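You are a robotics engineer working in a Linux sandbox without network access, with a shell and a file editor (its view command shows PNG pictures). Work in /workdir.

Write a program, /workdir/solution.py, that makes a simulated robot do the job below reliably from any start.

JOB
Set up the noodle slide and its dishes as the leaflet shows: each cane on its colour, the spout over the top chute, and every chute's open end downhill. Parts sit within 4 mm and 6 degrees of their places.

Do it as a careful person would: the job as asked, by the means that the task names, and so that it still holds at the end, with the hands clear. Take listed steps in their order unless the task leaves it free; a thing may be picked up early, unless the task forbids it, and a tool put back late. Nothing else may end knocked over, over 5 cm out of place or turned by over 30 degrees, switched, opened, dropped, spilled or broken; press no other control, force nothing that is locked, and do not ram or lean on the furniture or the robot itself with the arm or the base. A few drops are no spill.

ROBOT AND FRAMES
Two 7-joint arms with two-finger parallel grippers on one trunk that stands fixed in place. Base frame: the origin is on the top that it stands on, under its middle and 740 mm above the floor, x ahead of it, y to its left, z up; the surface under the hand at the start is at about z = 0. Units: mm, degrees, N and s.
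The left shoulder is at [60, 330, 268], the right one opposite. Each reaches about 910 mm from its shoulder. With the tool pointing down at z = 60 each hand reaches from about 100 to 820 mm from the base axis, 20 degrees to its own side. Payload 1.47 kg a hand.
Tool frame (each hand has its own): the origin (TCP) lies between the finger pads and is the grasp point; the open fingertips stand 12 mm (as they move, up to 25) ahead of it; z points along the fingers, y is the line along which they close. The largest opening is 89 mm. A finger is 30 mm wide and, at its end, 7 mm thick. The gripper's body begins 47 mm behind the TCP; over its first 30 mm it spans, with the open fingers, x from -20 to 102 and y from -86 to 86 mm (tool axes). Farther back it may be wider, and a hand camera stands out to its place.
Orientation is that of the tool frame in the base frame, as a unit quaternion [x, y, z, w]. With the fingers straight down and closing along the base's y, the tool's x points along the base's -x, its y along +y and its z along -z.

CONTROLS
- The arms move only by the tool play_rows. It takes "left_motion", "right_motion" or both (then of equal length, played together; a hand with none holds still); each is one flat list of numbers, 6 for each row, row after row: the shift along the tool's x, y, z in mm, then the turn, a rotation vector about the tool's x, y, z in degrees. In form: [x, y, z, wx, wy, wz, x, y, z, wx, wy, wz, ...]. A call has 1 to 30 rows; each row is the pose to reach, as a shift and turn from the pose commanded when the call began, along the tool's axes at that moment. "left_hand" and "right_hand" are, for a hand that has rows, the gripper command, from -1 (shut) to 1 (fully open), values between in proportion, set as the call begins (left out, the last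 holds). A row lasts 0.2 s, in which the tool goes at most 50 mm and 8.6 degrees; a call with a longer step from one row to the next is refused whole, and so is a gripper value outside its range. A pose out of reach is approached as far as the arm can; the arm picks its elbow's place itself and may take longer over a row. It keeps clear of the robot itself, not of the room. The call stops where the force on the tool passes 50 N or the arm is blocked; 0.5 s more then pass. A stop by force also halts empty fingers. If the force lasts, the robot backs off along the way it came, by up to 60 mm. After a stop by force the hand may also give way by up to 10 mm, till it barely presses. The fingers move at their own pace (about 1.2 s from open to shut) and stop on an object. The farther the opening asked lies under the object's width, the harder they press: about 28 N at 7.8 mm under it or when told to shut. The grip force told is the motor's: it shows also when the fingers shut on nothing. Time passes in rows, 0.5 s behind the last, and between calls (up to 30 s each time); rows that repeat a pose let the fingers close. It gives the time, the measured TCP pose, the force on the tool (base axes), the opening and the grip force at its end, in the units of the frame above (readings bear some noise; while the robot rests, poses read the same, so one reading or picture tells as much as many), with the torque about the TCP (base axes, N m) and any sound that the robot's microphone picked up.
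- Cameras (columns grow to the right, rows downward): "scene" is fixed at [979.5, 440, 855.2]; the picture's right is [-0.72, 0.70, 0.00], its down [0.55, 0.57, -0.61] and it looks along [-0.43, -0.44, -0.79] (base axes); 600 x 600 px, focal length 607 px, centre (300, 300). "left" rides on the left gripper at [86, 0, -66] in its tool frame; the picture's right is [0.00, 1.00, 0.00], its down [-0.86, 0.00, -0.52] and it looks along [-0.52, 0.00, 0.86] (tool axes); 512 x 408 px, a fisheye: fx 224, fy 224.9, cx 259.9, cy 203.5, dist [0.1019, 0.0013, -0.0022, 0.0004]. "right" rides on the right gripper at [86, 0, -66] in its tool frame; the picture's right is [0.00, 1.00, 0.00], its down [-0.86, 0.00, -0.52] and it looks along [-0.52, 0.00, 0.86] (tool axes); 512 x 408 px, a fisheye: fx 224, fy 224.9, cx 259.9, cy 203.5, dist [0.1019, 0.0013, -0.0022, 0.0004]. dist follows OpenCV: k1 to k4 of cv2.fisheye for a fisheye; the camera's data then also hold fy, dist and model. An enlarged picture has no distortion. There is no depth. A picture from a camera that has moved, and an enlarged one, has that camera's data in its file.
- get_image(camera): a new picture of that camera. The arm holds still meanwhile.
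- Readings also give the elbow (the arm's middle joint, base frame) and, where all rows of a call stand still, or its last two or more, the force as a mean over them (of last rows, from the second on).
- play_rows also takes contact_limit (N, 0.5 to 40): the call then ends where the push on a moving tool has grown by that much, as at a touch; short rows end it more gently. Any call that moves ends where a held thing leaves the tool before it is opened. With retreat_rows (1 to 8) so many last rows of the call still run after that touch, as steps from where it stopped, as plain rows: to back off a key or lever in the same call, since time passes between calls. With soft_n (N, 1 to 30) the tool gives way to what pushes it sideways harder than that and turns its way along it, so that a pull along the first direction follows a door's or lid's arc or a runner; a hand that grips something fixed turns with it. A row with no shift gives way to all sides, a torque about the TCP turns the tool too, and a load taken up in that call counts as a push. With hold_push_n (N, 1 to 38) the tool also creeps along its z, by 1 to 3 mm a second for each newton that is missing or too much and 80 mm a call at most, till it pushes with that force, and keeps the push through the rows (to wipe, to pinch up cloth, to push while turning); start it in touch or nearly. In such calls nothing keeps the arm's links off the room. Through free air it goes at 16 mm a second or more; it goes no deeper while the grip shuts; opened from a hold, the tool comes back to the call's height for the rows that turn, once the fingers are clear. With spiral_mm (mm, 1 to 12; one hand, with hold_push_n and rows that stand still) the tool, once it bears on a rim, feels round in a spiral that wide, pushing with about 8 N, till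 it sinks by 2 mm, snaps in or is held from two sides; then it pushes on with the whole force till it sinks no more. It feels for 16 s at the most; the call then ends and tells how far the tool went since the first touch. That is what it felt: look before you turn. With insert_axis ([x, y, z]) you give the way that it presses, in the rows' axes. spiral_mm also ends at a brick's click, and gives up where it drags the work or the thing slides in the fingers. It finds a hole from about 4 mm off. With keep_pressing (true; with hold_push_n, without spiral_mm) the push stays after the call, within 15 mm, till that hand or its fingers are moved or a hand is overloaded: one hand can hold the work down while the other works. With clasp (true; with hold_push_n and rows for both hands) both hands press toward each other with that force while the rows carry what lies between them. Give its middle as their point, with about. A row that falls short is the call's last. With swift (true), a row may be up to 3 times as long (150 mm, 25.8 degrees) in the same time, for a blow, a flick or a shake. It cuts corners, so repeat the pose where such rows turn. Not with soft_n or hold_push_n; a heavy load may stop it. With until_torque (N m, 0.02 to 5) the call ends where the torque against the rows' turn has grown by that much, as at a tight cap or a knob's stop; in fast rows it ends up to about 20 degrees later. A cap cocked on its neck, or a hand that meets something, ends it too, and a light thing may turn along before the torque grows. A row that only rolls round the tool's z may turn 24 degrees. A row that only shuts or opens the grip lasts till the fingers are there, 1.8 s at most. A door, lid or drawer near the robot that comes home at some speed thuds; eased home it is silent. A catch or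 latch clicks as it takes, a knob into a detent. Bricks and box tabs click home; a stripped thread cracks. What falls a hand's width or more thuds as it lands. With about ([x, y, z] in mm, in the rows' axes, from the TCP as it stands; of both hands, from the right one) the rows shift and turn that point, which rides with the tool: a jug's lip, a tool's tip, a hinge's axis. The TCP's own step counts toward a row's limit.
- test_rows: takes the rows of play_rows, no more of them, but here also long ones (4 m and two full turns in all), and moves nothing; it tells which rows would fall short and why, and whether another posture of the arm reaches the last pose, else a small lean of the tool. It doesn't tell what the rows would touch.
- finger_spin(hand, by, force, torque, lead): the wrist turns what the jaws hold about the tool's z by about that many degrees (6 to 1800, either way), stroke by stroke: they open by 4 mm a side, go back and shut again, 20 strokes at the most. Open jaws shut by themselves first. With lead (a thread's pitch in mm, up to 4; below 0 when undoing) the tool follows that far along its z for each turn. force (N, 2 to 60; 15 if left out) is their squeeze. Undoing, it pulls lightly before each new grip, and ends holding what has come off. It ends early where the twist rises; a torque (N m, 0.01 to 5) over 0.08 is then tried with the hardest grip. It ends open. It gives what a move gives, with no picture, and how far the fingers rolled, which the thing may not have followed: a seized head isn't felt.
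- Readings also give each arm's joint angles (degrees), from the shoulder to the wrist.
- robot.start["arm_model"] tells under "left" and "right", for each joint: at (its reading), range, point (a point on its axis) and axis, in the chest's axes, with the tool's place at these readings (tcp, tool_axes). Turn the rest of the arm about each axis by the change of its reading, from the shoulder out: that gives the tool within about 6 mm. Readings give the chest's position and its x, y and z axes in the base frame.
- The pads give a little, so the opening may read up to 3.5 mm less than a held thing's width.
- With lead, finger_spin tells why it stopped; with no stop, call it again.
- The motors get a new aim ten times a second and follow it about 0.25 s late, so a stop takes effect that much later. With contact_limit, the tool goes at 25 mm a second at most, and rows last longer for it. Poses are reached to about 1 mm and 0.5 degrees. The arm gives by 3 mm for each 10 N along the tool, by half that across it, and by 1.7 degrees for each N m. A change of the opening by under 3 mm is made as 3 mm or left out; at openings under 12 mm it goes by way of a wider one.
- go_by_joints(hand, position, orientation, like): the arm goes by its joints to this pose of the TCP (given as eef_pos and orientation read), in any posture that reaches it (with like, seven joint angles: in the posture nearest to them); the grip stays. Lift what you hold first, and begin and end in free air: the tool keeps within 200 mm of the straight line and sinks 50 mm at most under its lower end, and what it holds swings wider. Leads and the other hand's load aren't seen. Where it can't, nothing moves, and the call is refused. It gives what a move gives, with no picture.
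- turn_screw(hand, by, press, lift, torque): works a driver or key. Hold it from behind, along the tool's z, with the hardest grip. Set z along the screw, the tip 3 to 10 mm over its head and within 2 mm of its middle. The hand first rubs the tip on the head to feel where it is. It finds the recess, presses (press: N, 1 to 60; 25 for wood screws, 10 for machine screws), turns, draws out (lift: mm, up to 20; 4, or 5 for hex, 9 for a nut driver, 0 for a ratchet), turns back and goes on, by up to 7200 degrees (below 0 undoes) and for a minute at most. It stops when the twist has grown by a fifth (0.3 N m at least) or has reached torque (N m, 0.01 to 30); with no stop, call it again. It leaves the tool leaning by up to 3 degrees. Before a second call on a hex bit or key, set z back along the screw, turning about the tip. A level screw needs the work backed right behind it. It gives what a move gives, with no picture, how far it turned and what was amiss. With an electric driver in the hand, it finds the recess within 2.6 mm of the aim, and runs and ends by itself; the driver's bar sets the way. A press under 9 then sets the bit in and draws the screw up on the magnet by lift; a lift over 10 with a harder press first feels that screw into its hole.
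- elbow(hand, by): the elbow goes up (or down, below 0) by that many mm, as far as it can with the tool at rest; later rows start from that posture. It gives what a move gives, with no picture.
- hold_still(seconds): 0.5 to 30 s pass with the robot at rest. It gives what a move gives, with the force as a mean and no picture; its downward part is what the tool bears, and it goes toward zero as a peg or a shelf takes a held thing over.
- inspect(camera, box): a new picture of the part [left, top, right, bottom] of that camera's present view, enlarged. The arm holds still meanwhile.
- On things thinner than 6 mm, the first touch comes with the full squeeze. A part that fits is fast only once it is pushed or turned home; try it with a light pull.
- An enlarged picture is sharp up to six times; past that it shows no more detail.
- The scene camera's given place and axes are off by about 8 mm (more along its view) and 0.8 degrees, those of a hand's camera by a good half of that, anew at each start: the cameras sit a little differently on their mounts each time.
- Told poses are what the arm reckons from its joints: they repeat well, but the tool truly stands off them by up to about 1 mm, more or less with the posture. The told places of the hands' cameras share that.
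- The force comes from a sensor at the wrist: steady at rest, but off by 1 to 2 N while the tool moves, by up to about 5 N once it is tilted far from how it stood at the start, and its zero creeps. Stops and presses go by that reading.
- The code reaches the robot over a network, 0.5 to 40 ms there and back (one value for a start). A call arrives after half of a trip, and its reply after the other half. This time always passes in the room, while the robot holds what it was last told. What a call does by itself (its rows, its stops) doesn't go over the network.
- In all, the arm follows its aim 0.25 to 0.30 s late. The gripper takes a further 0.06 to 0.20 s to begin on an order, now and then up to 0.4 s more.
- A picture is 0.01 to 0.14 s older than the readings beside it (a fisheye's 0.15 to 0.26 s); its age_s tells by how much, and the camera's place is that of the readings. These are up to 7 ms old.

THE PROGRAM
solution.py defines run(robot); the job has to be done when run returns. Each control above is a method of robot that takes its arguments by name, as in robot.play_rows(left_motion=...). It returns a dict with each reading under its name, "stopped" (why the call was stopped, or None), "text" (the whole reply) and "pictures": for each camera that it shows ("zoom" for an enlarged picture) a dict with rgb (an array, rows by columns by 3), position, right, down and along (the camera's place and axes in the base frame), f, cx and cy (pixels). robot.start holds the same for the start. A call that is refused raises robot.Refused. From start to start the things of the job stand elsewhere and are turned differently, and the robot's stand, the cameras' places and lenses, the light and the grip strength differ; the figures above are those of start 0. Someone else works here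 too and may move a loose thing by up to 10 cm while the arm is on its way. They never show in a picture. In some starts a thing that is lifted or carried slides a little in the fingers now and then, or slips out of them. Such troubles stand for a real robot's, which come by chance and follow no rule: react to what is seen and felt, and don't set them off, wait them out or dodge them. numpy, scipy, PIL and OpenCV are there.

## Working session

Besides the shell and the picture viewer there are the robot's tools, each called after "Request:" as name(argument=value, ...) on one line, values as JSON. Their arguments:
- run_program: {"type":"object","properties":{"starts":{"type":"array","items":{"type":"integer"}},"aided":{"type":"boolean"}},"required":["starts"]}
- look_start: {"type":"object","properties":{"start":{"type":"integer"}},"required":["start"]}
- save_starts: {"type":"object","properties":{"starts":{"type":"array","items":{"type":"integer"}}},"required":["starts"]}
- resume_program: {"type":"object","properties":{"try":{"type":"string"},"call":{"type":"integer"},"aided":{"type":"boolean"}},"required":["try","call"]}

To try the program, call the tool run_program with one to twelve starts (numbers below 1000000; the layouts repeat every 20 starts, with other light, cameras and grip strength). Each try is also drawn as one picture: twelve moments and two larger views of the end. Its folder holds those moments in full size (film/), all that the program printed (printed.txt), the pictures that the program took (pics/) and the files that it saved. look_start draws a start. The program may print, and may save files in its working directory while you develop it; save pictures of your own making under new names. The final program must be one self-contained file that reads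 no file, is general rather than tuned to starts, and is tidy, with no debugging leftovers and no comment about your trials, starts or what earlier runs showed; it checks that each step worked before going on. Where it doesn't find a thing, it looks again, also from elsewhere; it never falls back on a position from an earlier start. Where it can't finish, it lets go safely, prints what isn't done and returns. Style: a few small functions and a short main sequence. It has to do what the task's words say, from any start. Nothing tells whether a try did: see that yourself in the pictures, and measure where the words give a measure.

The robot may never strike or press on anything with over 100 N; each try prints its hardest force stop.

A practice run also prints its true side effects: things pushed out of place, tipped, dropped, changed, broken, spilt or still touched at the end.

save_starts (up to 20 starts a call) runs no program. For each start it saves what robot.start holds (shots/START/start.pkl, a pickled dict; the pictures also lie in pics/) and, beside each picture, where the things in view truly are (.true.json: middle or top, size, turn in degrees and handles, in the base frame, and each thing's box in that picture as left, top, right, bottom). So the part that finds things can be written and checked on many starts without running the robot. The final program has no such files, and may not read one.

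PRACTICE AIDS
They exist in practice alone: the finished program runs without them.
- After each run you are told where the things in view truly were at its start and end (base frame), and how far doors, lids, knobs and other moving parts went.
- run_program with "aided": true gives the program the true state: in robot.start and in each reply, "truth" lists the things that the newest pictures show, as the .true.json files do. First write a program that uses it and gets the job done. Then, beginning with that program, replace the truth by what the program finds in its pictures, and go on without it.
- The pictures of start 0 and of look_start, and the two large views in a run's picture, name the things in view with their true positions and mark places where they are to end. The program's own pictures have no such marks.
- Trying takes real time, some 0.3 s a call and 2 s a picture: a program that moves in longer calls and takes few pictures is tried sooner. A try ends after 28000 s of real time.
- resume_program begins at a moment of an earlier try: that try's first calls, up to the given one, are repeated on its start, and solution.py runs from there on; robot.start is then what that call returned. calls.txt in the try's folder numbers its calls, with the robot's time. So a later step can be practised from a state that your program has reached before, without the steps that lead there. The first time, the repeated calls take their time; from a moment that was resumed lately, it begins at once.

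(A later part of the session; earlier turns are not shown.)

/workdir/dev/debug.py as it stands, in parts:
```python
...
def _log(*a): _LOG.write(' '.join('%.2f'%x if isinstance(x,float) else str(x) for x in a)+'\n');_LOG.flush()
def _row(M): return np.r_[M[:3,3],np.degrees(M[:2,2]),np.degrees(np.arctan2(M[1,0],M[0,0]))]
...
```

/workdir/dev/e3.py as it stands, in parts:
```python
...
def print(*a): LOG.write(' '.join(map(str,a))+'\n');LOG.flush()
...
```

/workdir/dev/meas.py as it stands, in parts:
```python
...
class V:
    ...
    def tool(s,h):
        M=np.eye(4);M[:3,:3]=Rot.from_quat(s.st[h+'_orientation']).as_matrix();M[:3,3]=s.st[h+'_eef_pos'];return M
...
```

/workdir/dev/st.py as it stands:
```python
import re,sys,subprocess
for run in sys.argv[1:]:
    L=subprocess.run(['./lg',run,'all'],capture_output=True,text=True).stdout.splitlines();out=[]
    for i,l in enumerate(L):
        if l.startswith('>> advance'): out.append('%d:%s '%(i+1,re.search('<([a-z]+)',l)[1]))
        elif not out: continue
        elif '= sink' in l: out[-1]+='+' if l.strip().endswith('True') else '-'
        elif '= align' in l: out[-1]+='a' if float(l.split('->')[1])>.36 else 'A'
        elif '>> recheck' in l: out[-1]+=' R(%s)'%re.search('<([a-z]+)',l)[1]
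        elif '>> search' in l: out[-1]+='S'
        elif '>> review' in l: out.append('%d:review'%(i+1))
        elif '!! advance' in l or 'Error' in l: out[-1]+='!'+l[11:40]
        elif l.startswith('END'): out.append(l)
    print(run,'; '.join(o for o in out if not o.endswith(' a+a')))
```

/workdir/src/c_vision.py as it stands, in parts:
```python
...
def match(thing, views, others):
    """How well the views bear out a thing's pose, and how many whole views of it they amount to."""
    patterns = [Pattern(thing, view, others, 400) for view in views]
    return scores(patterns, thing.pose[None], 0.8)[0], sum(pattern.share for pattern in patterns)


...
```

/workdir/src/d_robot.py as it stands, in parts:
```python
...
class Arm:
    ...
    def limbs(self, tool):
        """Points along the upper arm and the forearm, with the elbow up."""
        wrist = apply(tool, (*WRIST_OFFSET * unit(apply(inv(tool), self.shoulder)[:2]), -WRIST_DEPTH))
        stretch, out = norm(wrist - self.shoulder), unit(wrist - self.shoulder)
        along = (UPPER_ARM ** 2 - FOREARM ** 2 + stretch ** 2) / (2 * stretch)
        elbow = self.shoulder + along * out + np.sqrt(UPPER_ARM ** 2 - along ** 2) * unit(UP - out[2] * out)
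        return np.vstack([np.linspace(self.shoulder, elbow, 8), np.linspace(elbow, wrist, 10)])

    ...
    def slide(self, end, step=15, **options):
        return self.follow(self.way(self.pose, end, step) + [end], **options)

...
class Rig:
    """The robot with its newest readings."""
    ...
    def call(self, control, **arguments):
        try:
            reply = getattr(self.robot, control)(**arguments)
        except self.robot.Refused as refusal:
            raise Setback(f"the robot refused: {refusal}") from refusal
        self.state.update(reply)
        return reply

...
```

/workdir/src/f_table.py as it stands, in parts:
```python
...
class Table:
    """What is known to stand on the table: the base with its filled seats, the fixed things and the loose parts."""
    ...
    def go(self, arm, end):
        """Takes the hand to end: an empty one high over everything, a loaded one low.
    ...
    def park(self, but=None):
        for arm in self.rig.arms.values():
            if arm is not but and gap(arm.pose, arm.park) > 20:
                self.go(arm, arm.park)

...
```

```bash
cd /workdir && cat > tmp/elb.py <<'E'

def run(robot):
    T=Table(Rig(robot));_G['table']=T;_G['stack']=[]
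    T.park();a=T.rig.arms['right']
    def show(w):
        e=np.array(T.rig.state['right_elbow']);print(w,T.rig.state['t'],_row(a.pose),np.int32(T.rig.state['right_joint angles']),e,a.limbs(a.pose)[7])
    for d,r0,r1 in(((-.7,-.2,-.68),100,280),((.85,-.2,-.5),200,100)):
        p=np.array([430,-354,310]) if d[0]<0 else np.array([540,-60,310])
        T.go(a,a.tool(p,np.array(d),r0));show('at')
        for r in np.linspace(r0,r1,5)[1:]:
            a.slide(a.tool(p-(0,0,30),np.array(d),r));show('rolled')
            de=a.limbs(a.pose)[7,2]-T.rig.state['right_elbow'][2]
            try:
                rr=T.rig.call('elbow',hand='right',by=float(max(de,10)));show('elbow %d'%de);print(rr['text'][:160].replace('\n',' '))
            except Setback as e: print(e)
E
./build tmp/elb.py
```

```text
1780 solution.py
```

Request:
run_program(starts=[0], aided=true)

```text
start 0: the program ran to its end; ended at 38 s after 26 calls; force stops 0; side effects: none; picture: runs/024_start0/film.png
truly, at the start (base frame, mm): noodle slide base middle [533.0, -40.0, 18.0], turned -7.0 degrees; basin middle [640.0, -245.0, 23.0], turned 107.0 degrees; draining basket middle [602.0, -401.0, 28.0], turned -180.0 degrees; dipping cup middle [545.0, -235.0, 29.0], turned 90.0 degrees; dipping cup middle [501.0, -321.0, 29.0], turned -79.0 degrees; ginger pot middle [495.0, -389.0, 22.0], turned -31.0 degrees; pot lid middle [421.0, -398.0, 20.0], turned -10.0 degrees; yellow banded cane middle [379.0, 249.0, 25.0], turned -75.0 degrees; yellow banded cane middle [483.0, 188.0, 31.0], turned -50.0 degrees; bamboo chute middle [675.0, 275.0, 36.0], turned 90.0 degrees; blue banded cane middle [435.0, 129.0, 48.0], turned -161.0 degrees; blue banded cane middle [475.0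, 295.0, 54.0], turned 90.0 degrees; bamboo chute middle [607.0, 275.0, 36.0], turned 90.0 degrees; red banded cane middle [430.0, 335.0, 76.0], turned 90.0 degrees; red banded cane middle [475.0, 375.0, 76.0], turned 90.0 degrees; bamboo chute middle [539.0, 275.0, 36.0], turned 90.0 degrees
truly, at the end (base frame, mm): noodle slide base middle [533.0, -40.0, 18.0], turned -7.0 degrees; basin middle [640.0, -245.0, 23.0], turned 107.0 degrees; draining basket middle [602.0, -401.0, 28.0], turned -180.0 degrees; dipping cup middle [545.0, -235.0, 29.0], turned 90.0 degrees; dipping cup middle [501.0, -321.0, 29.0], turned -79.0 degrees; ginger pot middle [495.0, -389.0, 22.0], turned -31.0 degrees; pot lid middle [421.0, -398.0, 20.0], turned -10.0 degrees; yellow banded cane middle [379.0, 249.0, 25.0], turned -75.0 degrees; yellow banded cane middle [483.0, 188.0, 31.0], turned -50.0 degrees; bamboo chute middle [675.0, 275.0, 36.0], turned 90.0 degrees; blue banded cane middle [435.0, 129.0, 48.0], turned -161.0 degrees; blue banded cane middle [475.0, 295.0, 54.0], turned 90.0 degrees; bamboo chute middle [607.0, 275.0, 36.0], turned 90.0 degrees; red banded cane middle [430.0, 335.0, 76.0], turned 90.0 degrees; red banded cane middle [475.0, 375.0, 76.0], turned 90.0 degrees; bamboo chute middle [539.0, 275.0, 36.0], turned 90.0 degrees
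bow 0 19.9 [ 430.3 -354.2  280.3  -40.3  -11.8  -69.4] [ 16  18 -15  89  -8 118  66] [ 200.  -304.2  528.9] [ 202.4 -315.8  529.6]
t: 19.9 left_eef_pos: [330.6, 519.5, 360.1] left_orientation: [-0.676, 0.737, -0.001, -0.001] left_force: [0.1, -0.6, -0.1] left_wrist_torque: [0.08, 0.01, -0.0
rolled 22.0 [ 429.9 -354.1  280.2  -40.3  -11.6 -102.7] [ 20  19 -21  89  -7 117 110] [ 200.1 -297.   529. ] [ 202.2 -316.   529.8]
elbow 0 22.9 [ 429.9 -354.1  280.3  -40.4  -11.4 -102.8] [ 20  19 -21  89  -7 117 110] [ 200.1 -297.   529. ] [ 202.6 -316.2  529.5]
t: 22.9 left_eef_pos: [330.6, 519.5, 360.1] left_orientation: [-0.676, 0.737, -0.001, -0.001] left_force: [0.0, -0.7, -0.1] left_wrist_torque: [0.1, 0.0, -0.01]
at 28.3 [539.8 -59.8 309.7  48.4 -11.2  43.9] [-15  -8  55 126 -70  41  67] [  58.1 -283.9  561.9] [  89.  -298.2  563.1]
rolled 29.8 [539.8 -60.  279.5  48.3 -11.5  63.9] [-15  -3  56 127 -77  43  46] [  80.  -289.9  562.1] [  98.8 -287.9  560.7]
elbow -1 30.7 [539.9 -60.1 279.9  48.3 -11.5  63.8] [-15  -3  56 127 -77  43  46] [  80.  -289.9  562.1] [  98.7 -288.   560.7]
t: 30.7 left_eef_pos: [330.5, 519.6, 360.1] left_orientation: [-0.676, 0.737, -0.001, -0.001] left_force: [0.2, -0.4, -0.2] left_wrist_torque: [0.06, 0.02, -0.0
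rolled 32.2 [540.  -59.9 280.2  48.3 -11.4  77. ] [-14  -3  55 127 -77  43  20] [  80.  -289.9  562.1] [  98.5 -288.3  560.7]
elbow -1 33.1 [539.9 -59.9 280.2  48.3 -11.5  76.7] [-14  -3  55 127 -77  43  20] [  80.  -289.9  562.1] [  98.6 -288.1  560.7]
t: 33.1 left_eef_pos: [330.5, 519.5, 360.1] left_orientation: [-0.676, 0.737, -0.001, -0.001] left_force: [0.1, -0.4, -0.2] left_wrist_torque: [0.06, 0.01, -0.0
rolled 34.6 [540.  -60.1 280.   48.5 -11.2  90.2] [-13  -4  54 127 -78  43  -3] [  79.9 -291.   562.1] [  98.5 -288.4  560.8]
elbow -1 35.5 [540.4 -60.5 280.5  48.5 -11.3  90.1] [-13  -3  54 127 -78  43  -3] [  79.9 -291.   562.1] [  98.6 -288.4  560.7]
t: 35.5 left_eef_pos: [330.5, 519.5, 360.1] left_orientation: [-0.676, 0.737, -0.001, -0.001] left_force: [0.2, -0.4, -0.2] left_wrist_torque: [0.05, 0.02, -0.0
rolled 37.0 [539.6 -59.5 280.2  48.4 -11.4 107.9] [-12  -3  53 127 -78  44 -29] [  81.  -290.9  562.2] [  98.6 -288.   560.7]
elbow -1 37.9 [539.7 -59.6 280.3  48.3 -11.5 107.8] [-12  -3  53 127 -78  44 -29] [  81.  -290.9  562.2] [  98.6 -288.   560.7]
t: 37.9 left_eef_pos: [330.5, 519.5, 360.1] left_orientation: [-0.676, 0.737, -0.001, -0.001] left_force: [0.2, -0.4, -0.1] left_wrist_torque: [0.05, 0.02, -0.0
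```

```bash
cd /workdir && cat > tmp/elb.py <<'E'

def run(robot):
    T=Table(Rig(robot));_G['table']=T;_G['stack']=[]
    T.park();a=T.rig.arms['right']
    def show(w):
        e=np.array(T.rig.state['right_elbow']);_log('#',w,T.rig.state['t'],_row(a.pose),np.int32(T.rig.state['right_joint angles']),e,a.limbs(a.pose)[7])
    for d,r0,r1 in(((-.7,-.2,-.68),100,280),((.85,-.2,-.5),200,100)):
        p=np.array([430,-354,310]) if d[0]<0 else np.array([540,-60,310])
        T.go(a,a.tool(p,np.array(d),r0));show('at')
        for de in(-45,45,-70,100):
            try:
                rr=T.rig.call('elbow',hand='right',by=de);show('elbow %d %s'%(de,rr['stopped']))
            except Setback as e: _log('#',e)
            if de==-70: a.slide(a.tool(p-(0,0,30),np.array(d),r1));show('rolled')
E
./build tmp/elb.py
```

```text
1779 solution.py
```

Request:
run_program(starts=[0], aided=true)

```text
start 0: the program ran to its end; ended at 38 s after 20 calls; force stops 0; side effects: none; picture: runs/025_start0/film.png
truly, at the start (base frame, mm): noodle slide base middle [533.0, -40.0, 18.0], turned -7.0 degrees; basin middle [640.0, -245.0, 23.0], turned 107.0 degrees; draining basket middle [602.0, -401.0, 28.0], turned -180.0 degrees; dipping cup middle [545.0, -235.0, 29.0], turned 90.0 degrees; dipping cup middle [501.0, -321.0, 29.0], turned -79.0 degrees; ginger pot middle [495.0, -389.0, 22.0], turned -31.0 degrees; pot lid middle [421.0, -398.0, 20.0], turned -10.0 degrees; yellow banded cane middle [379.0, 249.0, 25.0], turned -75.0 degrees; yellow banded cane middle [483.0, 188.0, 31.0], turned -50.0 degrees; bamboo chute middle [675.0, 275.0, 36.0], turned 90.0 degrees; blue banded cane middle [435.0, 129.0, 48.0], turned -161.0 degrees; blue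 banded cane middle [475.0, 295.0, 54.0], turned 90.0 degrees; bamboo chute middle [607.0, 275.0, 36.0], turned 90.0 degrees; red banded cane middle [430.0, 335.0, 76.0], turned 90.0 degrees; red banded cane middle [475.0, 375.0, 76.0], turned 90.0 degrees; bamboo chute middle [539.0, 275.0, 36.0], turned 90.0 degrees
truly, at the end (base frame, mm): noodle slide base middle [533.0, -40.0, 18.0], turned -7.0 degrees; basin middle [640.0, -245.0, 23.0], turned 107.0 degrees; draining basket middle [602.0, -401.0, 28.0], turned -180.0 degrees; dipping cup middle [545.0, -235.0, 29.0], turned 90.0 degrees; dipping cup middle [501.0, -321.0, 29.0], turned -79.0 degrees; ginger pot middle [495.0, -389.0, 22.0], turned -31.0 degrees; pot lid middle [421.0, -398.0, 20.0], turned -10.0 degrees; yellow banded cane middle [379.0, 249.0, 25.0], turned -75.0 degrees; yellow banded cane middle [483.0, 188.0, 31.0], turned -50.0 degrees; bamboo chute middle [675.0, 275.0, 36.0], turned 90.0 degrees; blue banded cane middle [435.0, 129.0, 48.0], turned -161.0 degrees; blue banded cane middle [475.0, 295.0, 54.0], turned 90.0 degrees; bamboo chute middle [607.0, 275.0, 36.0], turned 90.0 degrees; red banded cane middle [430.0, 335.0, 76.0], turned 90.0 degrees; red banded cane middle [475.0, 375.0, 76.0], turned 90.0 degrees; bamboo chute middle [539.0, 275.0, 36.0], turned 90.0 degrees
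```

```bash
cd /workdir && grep '^#' $(ls -d runs/* | tail -1)/log.txt; grep elbow $(ls -d runs/* | tail -1)/log.txt | head -3
```

```text
# at 11.30 [ 429.6 -353.5  310.1  -40.2  -11.5   75.2] [  2  17   1  84 -11 123 -63] [ 199.1 -323.   531. ] [ 200.1 -315.4  530.9]
# elbow -45 None 13.20 [ 429.7 -354.9  309.9  -40.1  -11.6   75.2] [-48  40  77  82 -28 133 -34] [ 229.1 -445.   484. ] [ 199.9 -315.6  531. ]
# elbow 45 None 14.60 [ 429.9 -353.6  309.8  -40.2  -11.6   75.5] [-27  21  38  84 -17 125 -53] [ 205.  -367.   525.1] [ 200.7 -315.2  530.5]
# elbow -70 None 16.10 [ 429.5 -354.2  310.1  -40.1  -11.6   75.3] [-50  48  85  80 -32 137 -27] [ 241.9 -466.   461. ] [ 199.6 -315.4  531.1]
# rolled 21.90 [ 430.3 -353.7  280.4  -40.3  -11.5 -102.6] [-28  22  39  88 -17 121 124] [ 206.8 -372.   523. ] [ 202.5 -316.1  529.6]
# elbow 100 None 23.00 [ 429.8 -353.9  279.7  -40.4  -11.5 -102.4] [-15  19  23  88 -14 119 120] [ 203.8 -349.   528. ] [ 202.3 -316.2  529.7]
# at 28.60 [540.  -59.7 310.3  48.4 -11.3  44. ] [-15  -8  54 126 -71  41  67] [  59.  -284.9  562. ] [  89.1 -298.   563. ]
# elbow -45 None 30.10 [540.3 -60.4 309.4  48.4 -11.3  44. ] [-44 -33  75 130 -38  21  47] [  -9.9 -189.1  521.2] [  89.3 -298.   563. ]
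# elbow 45 None 31.40 [540.  -59.9 310.2  48.5 -11.3  44.1] [-23 -10  61 126 -68  39  66] [  50.  -276.1  560.7] [  89.1 -298.1  563.1]
# elbow -70 None 33.00 [539.8 -60.  309.7  48.4 -11.3  44. ] [-47 -41  77 132 -19  17  34] [ -27.1 -160.1  495.9] [  89.1 -298.1  563.1]
# rolled 36.80 [540.1 -60.3 279.9  48.5 -11.4 107.6] [-46 -25  79 130 -57  24 -38] [  16.9 -209.9  537. ] [  98.7 -288.1  560.7]
# elbow 100 None 38.50 [540.  -60.3 279.9  48.5 -11.4 107.5] [  9  -2  32 127 -79  45 -28] [  86.1 -296.9  563. ] [  98.7 -288.   560.7]
    . 7 13.20 r elbow hand by [ 429.7 -354.9  309.9  -40.1  -11.6   75.2] F [-0.3 -0.1  0.4] w 88.7 el 484 [-48  40  77  82 -28 133 -34] 
# elbow -45 None 13.20 [ 429.7 -354.9  309.9  -40.1  -11.6   75.2] [-48  40  77  82 -28 133 -34] [ 229.1 -445.   484. ] [ 199.9 -315.6  531. ]
    . 8 14.60 r elbow hand by [ 429.9 -353.6  309.8  -40.2  -11.6   75.5] F [-0.1  0.4  0.4] w 88.7 el 525 [-27  21  38  84 -17 125 -53] 
```

```bash
cd /workdir && grep -B3 -A2 '_hand.* w 35.6' runs/022_start75/log.txt | cut -c1-200; ./py - <<'E'
import re,glob,numpy as np
from collections import Counter
H=Counter()
for f in sorted(glob.glob('runs/02[012]_*/log.txt')):
    t=0;w={};pend=None
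    for l in open(f):
        m=re.match(r'    \. (\d+) (\S+) ([lr]) (\S+) (.*?)\[.* w (\S+)',l)
        if not m:continue
        if pend and pend[0]==m[3] and '_hand' not in m[5] and abs(float(m[6])-pend[2])>1.5:print(f[5:16],m[1],pend,m[6])
        pend=None
        if '_hand' in m[5]: pend=(m[3],w.get(m[3]),float(m[6]),round(float(m[2])-t,1))
        t=float(m[2]);w[m[3]]=float(m[6])
E
```

```text
    . 286 523.10 r 2 [570.4  81.   94.7   0.9  -0.2 -48.7] F [-0.7 -0.2 -0.1] w 14.0 el 441 [ 30  44  12  75 -10  60  93] 
    . 287 526.10 r 14 contact_limit [570.4  81.4  82.8   0.9  -0.2 -48.7] F [-0.7 -0.5  0.8] w 14.0 el 437 [ 29  45  14  76 -12  59  94] stopped in row 12 (right hand): the force on the tool changed b
  = sink s105-106 right <lid [569.3  82.   41.    0.   -0.  -84.2] > [570.   80.6  82.9   0.8  -0.  -48.4] -> True cpu 0.0
    . 288 527.50 r 1 right_hand [570.4  81.5  82.7   0.9  -0.2 -48.7] F [-0.5 -0.3  0.3] w 35.6 el 437 [ 29  45  14  76 -12  59  94] 
    . 289 529.10 r 5 [569.2  80.7 131.3   0.9  -0.2 -48.7] F [-0.6 -0.1  0.2] w 35.6 el 451 [ 29  42  14  73 -11  64  93] 
  = align s107-108  <lid [ 569.4   82.8   40.8   -0.3   -0.1 -121.1] > v94,v95  -> 0.92 cpu 2.2
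--
  = base s249 v195 moved [-0.07, 0.13, -0.01] 0.91 0.58 0.82 0.86 0.68 0.00 0.24 0.60 0.76 0.87 0.79 0.80 0.73 0.71 0.70 0.91 0.82
>> advance s250 call 584  <spout [620.6  97.5 184.    0.   -0.  -84. ] > 
  = plan_move s251-252  <spout [620.6  97.5 184.    0.   -0.  -84. ] >  -> PLAN right <spout [ 322.1 -301.4   19.4   -6.6   56.9    6.7] > w 12/34 seatc 0 src [ 323.5 -313.3   37.7   -1.7   14.8  -83.
    . 585 1097.00 r 1 right_hand [ 329.6 -520.5  360.    -0.2    0.1   94.6] F [-0.5 -0.4  0.2] w 35.6 el 551 [ -30  -28   -3  121   -1   86 -128] 
    . 586 1098.80 r go_by_joints hand position like orientation [ 328.3 -475.2  346.7   -0.6    3.5   52.4] F [-0.7 -0.5  0.1] w 35.6 el 545 [-27 -31  -2 126   1  87 -82] 
    . 587 1100.60 r go_by_joints hand position like orientation [ 326.8 -423.   330.    -1.1    7.5    4.5] F [-0.7 -0.6  0.1] w 35.6 el 538 [-20 -35  -2 131   4  88 -27] 
--
    . 593 1108.40 r 2 [ 325.3 -325.6   85.9   -2.2   14.4  -82.9] F [-0.5 -0.8  0.1] w 35.6 el 558 [  0 -22  -9 165  15  42  63] 
    . 594 1111.20 r 11 contact_limit [ 323.7 -313.2   39.8   -2.    14.   -82.9] F [-0.3 -0.8  0.2] w 35.6 el 565 [  5 -12  -9 167  23  30  58] 
  = pin_down s255-256 <spout [ 321.8 -299.1   20.5   -7.9   56.8    7.2] > v199  3 -> 0.69 cpu 0.7
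    . 596 1112.80 r 1 right_hand [ 323.5 -313.2   39.8   -2.1   14.   -82.9] F [-0.5 -0.8  0. ] w 35.6 el 565 [  5 -12  -9 167  23  30  58] 
    . 597 1114.50 r 6 [ 324.9 -325.1   86.5   -2.    14.   -82.9] F [-0.4 -0.6  0.1] w 35.6 el 558 [  0 -23  -8 165  15  42  63] 
>> recheck s257 call 597  <spout [ 322.1 -301.4   19.4   -6.6   56.9    6.7] >
```

```bash
cd /workdir && ./py dev/st.py 022_start60 022_start67 022_start64 | cut -c1-900; grep -n 'advance' runs/022_start60/log.txt | head -3 | cut -c1-100; awk '/>> advance/{c++} c==1' runs/022_start60/log.txt | cut -c1-200 | sed 's/ el .*\] / /' | tail -60
```

```text
022_start60 93:basin a---+a R(basin); 153:basket a+a R(basket); 300:yellow a--+a; 606:review; END real 3072.35
022_start67 93:basin a------+a; 598:review; END real 3003.40
022_start64 325:yellow a--+a; 524:chute !it slipped out of the fingersS; 565:chute !the left arm did not get thro; 574:chute !the left arm did not get thro; 583:chute !the left arm did not get thro; 592:chute aa+A R(chute) R(red)SS; 683:red aa+a R(chute); 725:red a+a R(red); 858:spout  R(spout)!it was not where it had been ; 911:review; END real 4151.48
93:>> advance s10 call 93  <basin [450.1 -92.   16.   -0.    0.   -6.7] > 
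153:>> advance s35 call 150  <basket [451.4 -91.7  19.   -0.    0.   -6.5] > 
191:>> advance s54 call 188  <cup [509.4 -16.9  16.   -0.    0.   -6.6] > 
>> advance s10 call 93  <basin [450.1 -92.   16.   -0.    0.   -6.7] > 
  = plan_move s11-12  <basin [450.1 -92.   16.   -0.    0.   -6.7] >  -> PLAN right <basin [ 640.2 -244.1    6.3    0.    -0.1  -89.8] > w 6/28 seatc 0 src [ 601.2 -267.1   49.3   -0.     0.1  -59.6] 
    . 94 193.00 r 1 right_hand [ 330.3 -519.9  359.9   -0.1    0.1   94.9] F [-0.3  0.1 -0.2] w 27.9 
    . 95 194.40 r go_by_joints hand position like orientation [ 375.9 -478.1  349.6   -0.1   -0.1   72. ] F [0.  0.1 0.3] w 27.9 
    . 96 196.30 r go_by_joints hand position like orientation [ 455.  -403.8  332.5   -0.1    0.3   29.3] F [0.  0.3 0. ] w 27.9 
    . 97 198.20 r go_by_joints hand position like orientation [ 533.6 -330.   315.6   -0.3    0.1  -17.1] F [-0.3  0.  -0.2] w 27.9 
    . 98 199.90 r go_by_joints hand position like orientation [ 601.4 -267.2  299.6   -0.    -0.3  -59.7] F [-0.1 -0.2  0.1] w 27.9 
    . 99 201.70 r 6 [ 601.3 -267.    97.1   -0.1    0.2  -59.7] F [-0.1  0.   0.1] w 27.9 
  = pin_down s13-14 <basin [ 639.6 -245.3    6.4    1.1   -0.2  -95.2] > v27,v28  3 -> 0.80 cpu 0.7
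    . 102 203.50 r 2 [ 602.4 -267.8   97.8   -1.1    0.2  -59.6] F [-0.2  0.1  0.5] w 27.9 
    . 103 206.20 r 11 contact_limit [ 601.6 -268.2   50.2   -1.1    0.2  -59.6] F [0.1 0.1 0.1] w 27.9 
  = pin_down s15-16 <basin [ 640.7 -245.2    5.8   -0.4   -0.2  -90.5] > v29  3 -> 0.79 cpu 0.3
    . 105 207.90 r 1 right_hand [ 601.6 -268.1   50.4   -1.     0.3  -59.6] F [-0.2  0.1  0.4] w 5.3 
    . 106 209.70 r 6 [ 601.1 -268.    74.7   -1.1    0.1  -59.6] F [ 0.2  0.  -1.2] w 5.3 
    . 107 214.90 r 19 [ 423.6 -130.3   89.3    0.2    0.2  -34.6] F [ 0.1  0.3 -0.9] w 5.3 
    . 108 216.70 r 6 contact_limit [ 424.4 -129.6   76.8    0.1   -0.   -34.1] F [-0.3  0.3 -0.9] w 5.3 
  = align s17-18  <basin [448.  -92.9  33.8   1.7  -0.1 -66.4] > v30,v31  3 -> 0.83 cpu 2.1
    . 111 219.80 r 2 [ 425.7 -128.5   68.5    1.5   -0.1  -34.2] F [-0.2  0.4 -1. ] w 5.3 
    . 112 220.80 r 2 [ 425.5 -128.1   76.7   -1.7   -4.7  -34.1] F [-0.1 -0.1 -0.9] w 5.3 
    . 113 223.20 r 9 contact_limit [ 424.5 -128.    61.9    1.9   -0.3  -33.7] F [-3.9 -0.9  3.9] w 5.3 
    . 114 224.50 r 9 contact_limit [ 424.5 -128.4   61.6    2.    -0.1  -33.6] F [-0.2 -0.7  0.3] w 5.3 stopped in row 4 (right hand): the force on the tool change
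    . 115 225.70 r 3 [ 426.2 -129.3   68.1    1.8   -0.3  -34.6] F [-0.1  0.  -1.3] w 5.3 
  = sink s19-20 right <basin [450.1 -92.   16.   -0.    0.   -6.7] > [ 425.3 -128.7   58.3    1.8   -0.1  -34.1] -> False cpu 0.0
    . 116 226.70 r 2 [ 426.1 -129.3   68.     1.8   -0.3  -34.5] F [-0.2 -0.2 -1.2] w 5.3 
    . 117 227.70 r 2 [ 426.9 -127.9   76.4   -1.7   -4.5  -33.9] F [-0.1  0.  -1.1] w 5.3 
    . 118 230.10 r 9 contact_limit [ 425.5 -128.1   63.5    2.    -0.4  -33.7] F [-4.  -1.8  6.3] w 5.3 
    . 119 231.30 r 10 contact_limit [ 425.7 -128.2   63.5    1.7   -0.3  -33.9] F [-0.8 -0.2  0. ] w 5.3 stopped in row 3 (right hand): the force on the tool chang
    . 120 232.30 r 2 [ 426.2 -129.1   68.2    2.    -0.   -34.3] F [-0.1  0.  -1.5] w 5.3 
  = sink s21-22 right <basin [450.1 -92.   16.   -0.    0.   -6.7] > [ 426.  -128.7   58.3    1.8   -0.1  -34.1] -> False cpu 0.0
    . 121 233.30 r 2 [ 425.9 -128.2   68.1    1.6    0.2  -34.5] F [ 0.1  0.3 -1.1] w 5.3 
    . 122 234.20 r 2 [ 425.2 -127.7   76.2   -1.8   -5.   -34.2] F [ 0.1  0.2 -0.8] w 5.3 
    . 123 236.60 r 9 contact_limit [ 424.7 -128.    61.9    2.2    0.2  -34.1] F [-0.4  0.4  0.9] w 5.3 
    . 124 237.80 r 9 contact_limit [ 424.6 -128.3   61.4    2.2    0.2  -34.2] F [-0.2 -0.3  0.2] w 5.3 stopped in row 3 (right hand): the force on the tool change
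    . 125 239.00 r 3 [ 424.9 -128.1   68.3    1.7   -0.3  -34.2] F [-0.4  0.  -1.2] w 5.3 
  = sink s23-24 right <basin [450.1 -92.   16.   -0.    0.   -6.7] > [ 424.9 -128.1   58.3    1.8   -0.1  -34.1] -> False cpu 0.0
    . 126 240.00 r 2 [ 425.6 -128.8   67.9    1.7   -0.2  -34.2] F [-0.2 -0.2 -1.1] w 5.3 
    . 127 240.90 r 2 [ 425.6 -128.7   76.6   -1.5   -4.9  -34. ] F [-0.1 -0.1 -1.1] w 5.3 
    . 128 243.30 r 9 contact_limit [ 425.8 -128.3   62.4    1.7   -0.   -33.8] F [0.3 1.  1.2] w 5.3 
    . 129 244.70 r 9 contact_limit [ 425.1 -129.    61.3    1.7    0.2  -33.9] F [0.  0.3 0.8] w 5.3 stopped in row 4 (right hand): the force on the tool changed b
  = sink s25-26 right <basin [450.1 -92.   16.   -0.    0.   -6.7] > [ 424.9 -129.3   58.3    1.8   -0.1  -34.1] -> True cpu 0.0
    . 130 246.20 r 1 right_hand [ 425.2 -129.    61.2    1.4   -0.2  -33.9] F [-0.3  0.  -0.2] w 27.9 
    . 131 247.80 r 5 [ 423.2 -128.9  109.3    1.5   -0.1  -33.9] F [-0.1  0.2 -0.3] w 27.9 
  = align s27-28  <basin [449.5 -91.9  19.2  -0.8   0.9 -66.5] > v32,v33  -> 0.77 cpu 1.6
>> recheck s29 call 133  <basin [449.7 -92.   19.1   0.1  -0.3 -66.2] >
>> study s30 call 133  <basin [449.7 -92.   19.1   0.1  -0.3 -66.2] >
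    . 134 251.00 r 4 [ 421.9 -128.9  261.7    1.5   -0.1  -33.9] F [-0.4 -0.2 -0.5] w 27.9 
    . 135 251.90 r go_by_joints hand position like orientation [ 423.1 -132.3  301.1    1.2    1.1  -27.1] F [-0.1  0.3 -0.1] w 27.9 
    . 136 253.80 r go_by_joints hand position like orientation [ 426.5 -159.6  309.    -2.4    9.2   19.3] F [ 0.2  0.3 -0.2] w 27.9 
    . 137 255.70 r go_by_joints hand position like orientation [ 429.9 -185.9  317.2   -5.9   17.1   65.3] F [ 0.4  0.  -0.6] w 27.9 
    . 138 257.60 r go_by_joints hand position like orientation [ 432.6 -212.3  324.8   -9.1   25.1  115. ] F [ 0.7 -0.2 -0.8] w 27.9 
    . 139 259.30 r go_by_joints hand position like orientation [ 435.8 -235.7  331.1  -11.6   31.   161.5] F [ 1.6 -0.3 -0.8] w 27.9 
    . 140 261.30 r 1 right_hand [ 435.8 -235.7  330.9  -11.6   31.   161.5] F [ 1.5 -0.3 -0.8] w 88.7 
    . 142 263.30 r go_by_joints hand position like orientation [ 497.4 -184.2  334.8  -11.3   26.7  105.4] F [ 1.  -0.5 -0.8] w 88.7 
    . 143 265.10 r go_by_joints hand position like orientation [ 549.9 -139.2  337.4  -11.1   22.5   60.6] F [ 0.9 -0.1 -0.6] w 88.7 
  = pin_down s31-32 <basin [450.  -91.7  18.3  -0.7   1.2 -67.7] > v34,v35,v36  -> 0.81 cpu 2.1
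  = study s30-33  <basin [450.  -91.7  18.3  -0.7   1.2 -67.7] > -> True cpu 2.4
  +  <basin [450.  -91.7  18.3  -0.7   1.2 -67.7] > BUILT [-0.4  0.   2.3 -1.4 -0.2 -0. ]
    . 146 269.70 r go_by_joints hand position like orientation [ 450.4 -311.9  348.1   -6.    12.7   85. ] F [ 0.4  0.3 -0.5] w 88.7 
    . 147 271.20 r go_by_joints hand position like orientation [ 330.4 -519.9  360.6    0.1    0.2   94.7] F [-0.5  0.1  0.1] w 88.7 
  = base s34 v37 moved [1.1, 0.54, 0.12] 0.92 0.71
```

```bash
cd /workdir && cat > tmp/t31.py <<'E'
import re,glob,sys,numpy as np
from collections import defaultdict
H=defaultdict(list)
for f in sorted(glob.glob(f'runs/{sys.argv[1]}_*/log.txt')):
    z=None;cur=defaultdict(list)
    for l in open(f):
        m=re.match(r'    \. (\d+) (\S+) ([lr]) (\S+) contact_limit \[([^\]]*)',l)
        if m:z=float(m[5].split()[2])
        m=re.match(r'  = sink \S+ \w+ <([a-z ]+) \[[^\]]*\] > \[([^\]]*)\] -> (\w+)',l)
        if m:cur[m[1].split()[-1]].append('%.1f%s'%(z-float(m[2].split()[2]),'' if m[3]=='True' else 'x'))
    for k,v in cur.items():H[k].append(f[14:16]+':'+','.join(v))
for k in sys.argv[2:]:print(k,*H[k])
E
./py tmp/t31.py '02[012]' basin cup pot lid basket spout
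```

```text
basin 40:-0.4 41:-0.2 42:0.5 43:-0.5 44:1.6 45:0.0 46:0.4 47:0.6 48:0.1 49:0.4 50:1.9 51:0.9 52:-0.2 53:1.3 54:0.8 55:2.0 56:4.3x,1.2 57:0.8 58:0.9 59:2.3 61:-0.6 65:0.8 60:3.3x,5.2x,3.1x,3.0 62:-0.5 63:0.0 64:0.6 66:0.0 67:4.0x,3.9x,3.9x,4.1x,3.9x,3.9x,-1.8 68:0.8 70:0.1 73:-0.3 75:-0.3 77:4.3x,4.0x,-2.0 85:1.0
cup 40:1.4,0.0 41:1.2,0.1 42:0.8,0.4 43:0.6,0.1 44:0.6,0.7 45:0.6,0.0 46:0.4,0.6 47:1.7,0.5 48:0.6,0.3 49:0.1,1.3 50:0.4,0.4 51:0.9,-0.2 52:0.8,0.0 53:1.2,0.8 54:0.4,0.7 55:0.5,0.1 56:0.2,0.2 57:-0.1,0.0 58:0.0,0.3 59:0.1,0.1 61:0.4,0.7 65:0.7,6.8x,7.0x,6.6x,6.7x,6.4x,6.7x,6.7x,6.2x,6.4x,5.8x,6.4x,1.0 60:0.2,0.9 62:0.4,0.6 63:-0.1,1.0 64:0.1,0.8 66:0.3,0.3 67:0.5,0.8 68:0.3,1.0 70:0.8,-0.1 73:0.7,2.1 75:0.2,0.7 77:-0.3,0.5 85:0.3,0.6
pot 40:-0.6 41:-0.4 42:0.0 43:0.5 44:0.8 45:-0.1 46:-0.6 47:1.2 48:-0.3 49:1.8 50:0.6 51:0.8 52:0.2 53:0.3 54:-0.3 55:-0.6 56:0.7 57:0.5 58:0.6 59:0.6 61:0.4 65:0.5 60:0.2 62:-0.7 63:-0.3 64:0.7 66:-0.4 67:-0.1 68:0.4 70:0.9 73:0.2 75:0.7 77:0.8 85:0.6
lid 40:-0.1 41:1.4 42:0.5 43:0.8 44:-0.1 45:0.6 46:0.1 47:0.0 48:0.8 49:0.2 50:0.1 51:-0.1 52:1.2 53:-0.1 54:0.5 55:-0.2 56:0.4 57:0.8 58:0.1 59:1.2 61:0.2 65:0.0 60:0.2 62:0.8 63:0.6 64:0.3 66:0.3 67:0.9 68:0.6 70:0.9 73:6.6x,5.8x,5.4x,4.7x,6.6x,4.4x,3.9x,0.6 75:-0.1 77:1.1 85:5.1x,5.0x,3.9x,5.3x,4.9x,4.5x,5.4x,0.0
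basket 40:0.5 41:0.7 42:0.7 43:0.7 44:1.2 45:1.1 46:0.8 47:0.4 48:0.3 49:0.7 50:0.9 51:1.1 52:2.0 53:1.4 54:1.2 55:1.0 56:1.1 57:1.0 58:0.9 59:0.8 61:1.2 65:-0.1 60:5.8 62:1.3 63:0.5 64:1.4 66:1.3 67:0.8 68:0.8 70:0.7 73:1.3 75:1.0 77:1.1 85:1.0
spout 40:1.2 41:-0.1,-1.3 42:1.1 43:-1.5,-0.2 44:0.9 45:10.0,0.9 46:2.0 47:9.9x,9.8x,-2.0 48:1.1 49:2.2 50:-0.2 51:4.5,0.8 52:2.8 54:-1.1 55:15.1,11.9x,12.3x,12.1x,11.8x,11.7x,1.0 56:0.4 57:9.2,2.4 58:10.2x,10.5x,10.2x,10.4x,10.3x,10.0x,10.6x,9.8x,9.9x,9.7x,10.0x,10.0x,9.7x,9.9x,10.1x,10.5x,-1.2 59:-1.1 61:-0.2,-0.5 65:11.8,10.4 60:-0.2 62:-1.3 64:-0.7 66:12.7x,12.8x,12.9x,1.1 67:-0.2 68:0.3 70:-0.3 73:-2.3,-0.7 75:-4.8,-0.9 77:0.1,0.1 85:-3.0,-1.7
```

```bash
cd /workdir && ./py - <<'E'
import re,glob,sys,numpy as np
from collections import defaultdict
H=defaultdict(list)
for f in sorted(glob.glob('runs/02[012]_*/log.txt')):
    for l in open(f):
        m=re.match(r'  \+  <([a-z ]+) \[.*BUILT \[([^\]]*)',l)
        if m:H[m[1].split()[-1]].append([*map(float,m[2].split()),int(f[14:16])])
for k,v in H.items():
    v=np.array(v);o=v[:,2].argsort();print(k,len(v),'dz',[(float(a[2]),int(a[6])) for a in v[o[[0,1,-5,-4,-3,-2,-1]]]],'xy',np.sort(np.hypot(*v[:,:2].T))[-3:].round(1),'lean',np.sort(np.hypot(*v[:,3:5].T))[-3:].round(1),'yaw',np.sort(abs(v[:,5]))[-4:])
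E
awk '/>> advance/{c++} c==2' runs/022_start60/log.txt | grep -v '^    \.' | cut -c1-170;  awk '/>> advance/{c++} c==1' runs/022_start67/log.txt | cut -c1-200 | sed 's/ el .*\] / /' | grep -v ' r [23] ' | tail -32 | cut -c1-130
```

```text
basin 34 dz [(-0.1, 65), (-0.1, 70), (2.2, 48), (2.2, 56), (2.3, 40), (2.3, 60), (2.3, 52)] xy [1.4 1.4 1.5] lean [1.9 2.1 2.4] yaw [0. 0. 0. 0.]
basket 34 dz [(0.2, 65), (0.7, 63), (1.7, 61), (1.7, 56), (1.7, 62), (1.8, 46), (1.9, 53)] xy [1.3 1.4 1.7] lean [0.9 1.1 1.2] yaw [0. 0. 0. 0.]
cup 68 dz [(-0.5, 40), (-0.3, 47), (0.8, 51), (0.8, 52), (0.8, 65), (1.0, 47), (1.2, 73)] xy [1.  1.2 1.3] lean [1.3 1.5 2. ] yaw [0. 0. 0. 0.]
pot 34 dz [(-0.8, 60), (-0.7, 55), (0.4, 43), (0.5, 48), (0.6, 59), (0.7, 50), (0.8, 68)] xy [0.7 0.8 0.8] lean [1.1 1.3 1.6] yaw [0. 0. 0. 0.]
lid 34 dz [(-0.7, 47), (-0.5, 48), (0.3, 52), (0.4, 50), (0.5, 70), (0.6, 43), (0.6, 77)] xy [0.9 1.  1.3] lean [0.8 0.8 0.8] yaw [0. 0. 0. 0.]
cane 238 dz [(-1.8, 40), (-1.2, 60), (1.9, 60), (2.2, 68), (2.3, 59), (2.3, 75), (2.3, 73)] xy [2.4 2.6 5. ] lean [1.1 1.3 2. ] yaw [0. 0. 0. 0.]
chute 102 dz [(-2.0, 51), (-1.7, 43), (0.4, 60), (0.5, 50), (0.5, 75), (0.8, 40), (0.9, 40)] xy [1.9 2.  2.1] lean [1.8 1.9 2.1] yaw [0.4 0.4 0.5 0.5]
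spout 31 dz [(-0.6, 47), (-0.5, 77), (0.7, 51), (0.8, 85), (1.5, 52), (1.7, 57), (2.0, 58)] xy [1.  1.4 2.5] lean [0.6 0.6 0.7] yaw [1.5 1.8 2.2 2.8]
>> advance s35 call 150  <basket [451.4 -91.7  19.   -0.    0.   -6.5] > 
  = plan_move s36-37  <basket [451.4 -91.7  19.   -0.    0.   -6.5] >  -> PLAN right <basket [ 602.3 -400.9    4.7   -0.1    0.1  -87.1] > w 80/89 seatc 0 src [ 602.2 -40
  = pin_down s38-39 <basket [ 603.2 -401.4    6.    -0.6   -0.2  -87.3] > v40,v41  3 -> 0.73 cpu 0.5
  = pin_down s40-41 <basket [ 601.8 -402.3    5.7   -0.1    0.1  -86.2] > v42  3 -> 0.67 cpu 0.2
  = align s42-43  <basket [451.9 -91.9  55.3   0.3   0.1  58. ] > v43,v44  3 -> 0.68 cpu 2.1
  = sink s44-45 right <basket [451.4 -91.7  19.   -0.    0.   -6.5] > [451.  -91.7  68.2   0.2   0.2  37.3] -> True cpu 0.0
  = align s46-47  <basket [452.9 -90.2  24.4  -0.1   0.7  56.9] > v45,v46  -> 0.65 cpu 1.7
>> recheck s48 call 174  <basket [451.5 -92.1  24.8   0.2   0.3  57.8] >
>> study s49 call 174  <basket [451.5 -92.1  24.8   0.2   0.3  57.8] >
  = pin_down s50-51 <basket [450.5 -90.6  20.4  -0.9   0.8  59.4] > v47,v48,v49  -> 0.80 cpu 2.0
  = study s49-52  <basket [450.5 -90.6  20.4  -0.9   0.8  59.4] > -> True cpu 2.3
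  +  <basket [450.5 -90.6  20.4  -0.9   0.8  59.4] > BUILT [ 0.6  1.3  1.4  0.2  1.2 -0. ]
  = base s53 v50 moved [0.05, 0.02, -0.0] 0.95 0.46 0.80
    . 104 234.00 r 29 [ 681.6 -107.4   89.3    0.1    0.3  129.7] F [ 0.  -0.4 -1. ] w 6.8 
    . 105 235.80 r 6 contact_limit [ 681.3 -107.4   76.8    0.1   -0.   130.2] F [-0.5 -0.2 -1.1] w 6.8 
  = align s21-22  <basin [ 646.  -137.9   32.4    0.4    0.3   74.3] > v31,v32  3 -> 0.84 cpu 1.9
    . 110 242.00 r 9 contact_limit [ 680.9 -106.5   65.     0.5    0.   130.2] F [-2.3 -1.1  4.2] w 6.8 
    . 111 243.40 r 9 contact_limit [ 681.  -106.4   64.9    0.2   -0.2  130.2] F [-0.8 -0.4  1. ] w 6.8 stopped in row 4 (right ha
  = sink s23-24 right <basin [ 646.6 -136.5   16.     0.    -0.    96.2] > [ 681.5 -106.3   60.9    0.5    0.3  130.2] -> False cp
    . 115 249.80 r 9 contact_limit [ 682.2 -106.5   64.9    0.6    0.2  129.9] F [-2.3 -0.8  2.9] w 6.8 
    . 116 251.20 r 9 contact_limit [ 682.7 -106.1   64.8    0.7    0.1  129.9] F [-0.9  0.   1. ] w 6.8 stopped in row 5 (right ha
  = sink s25-26 right <basin [ 646.6 -136.5   16.     0.    -0.    96.2] > [ 682.2 -106.3   60.9    0.5    0.3  130.2] -> False cp
    . 120 256.90 r 9 contact_limit [ 680.7 -106.3   64.9    0.2    0.2  130. ] F [-3.4 -2.   4.1] w 6.8 
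    . 121 258.40 r 9 contact_limit [ 680.7 -106.2   64.8    0.     0.1  129.9] F [-1.3 -0.3  0.6] w 6.8 stopped in row 5 (right ha
  = sink s27-28 right <basin [ 646.6 -136.5   16.     0.    -0.    96.2] > [ 681.1 -105.7   60.9    0.5    0.3  130.2] -> False cp
    . 125 264.20 r 9 contact_limit [ 680.9 -107.2   65.1    0.5    0.2  130.3] F [-3.2 -1.4  4.2] w 6.8 
    . 126 265.70 r 9 contact_limit [ 681.  -107.1   65.     0.4    0.1  130.2] F [-0.9 -0.8  0.4] w 6.8 stopped in row 5 (right ha
  = sink s29-30 right <basin [ 646.6 -136.5   16.     0.    -0.    96.2] > [ 681.1 -106.9   60.9    0.5    0.3  130.2] -> False cp
    . 130 271.30 r 9 contact_limit [ 680.8 -106.2   64.8    0.2    0.2  130.2] F [-4.8 -1.6  4.3] w 6.8 
    . 131 272.70 r 9 contact_limit [ 681.  -106.1   64.8    0.    -0.   130.2] F [-1.2 -0.2  0.9] w 6.8 stopped in row 4 (right ha
  = sink s31-32 right <basin [ 646.6 -136.5   16.     0.    -0.    96.2] > [ 681.8 -105.7   60.9    0.5    0.3  130.2] -> False cp
    . 135 278.40 r 9 contact_limit [ 680.9 -106.5   64.8    0.5    0.   129.9] F [-2.8 -1.6  4.1] w 6.8 
    . 136 279.80 r 9 contact_limit [ 681.  -106.6   64.8    0.2    0.3  130.3] F [-1.  -0.1  1.2] w 6.8 stopped in row 4 (right ha
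  = sink s33-34 right <basin [ 646.6 -136.5   16.     0.    -0.    96.2] > [ 680.8 -106.3   60.9    0.5    0.3  130.2] -> False cp
    . 140 286.10 r 9 contact_limit [ 681.  -107.6   61.9    0.4   -0.   130.5] F [-2.7 -2.1 -0.9] w 6.8 
    . 141 287.90 r 7 contact_limit [ 682.5 -107.4   59.1    0.5    0.   129.9] F [-0.7 -0.7 -0.1] w 6.8 stopped in row 6 (right ha
  = sink s35-36 right <basin [ 646.6 -136.5   16.     0.    -0.    96.2] > [ 681.8 -106.9   60.9    0.5    0.3  130.2] -> True cpu
    . 142 289.10 r 1 right_hand [ 682.9 -106.8   58.8    0.7    0.4  129.9] F [ 0.  -0.5  0.2] w 27.9 
    . 143 290.80 r 6 [ 682.  -106.8  107.5    0.7    0.4  129.9] F [-0.1 -0.3 -0.1] w 27.9 
  = align s37-38  <basin [ 647.3 -136.5   16.1   -0.1    0.4   73.2] > v33,v34  -> 0.80 cpu 1.5
  +  <basin [ 647.3 -136.5   16.1   -0.1    0.4   73.2] > BUILT [ 0.3 -0.7  0.1  0.3  0.2 -0. ]
    . 146 294.80 r 9 [ 579.9 -226.   294.3    0.7    0.6  127.5] F [-0.7 -0.2 -0.4] w 27.9 
    . 147 296.40 r go_by_joints hand position like orientation [ 480.8 -343.2  321.     0.4    0.4  120. ] F [-0.6  0.   0.2] w 27
    . 148 297.80 r go_by_joints hand position like orientation [ 328.7 -520.7  360.1    0.1   -0.1   94.9] F [-0.2  0.2  0.3] w 27
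  = base s39 v35 moved [0.6, -0.76, 0.32] 0.91 0.82
```

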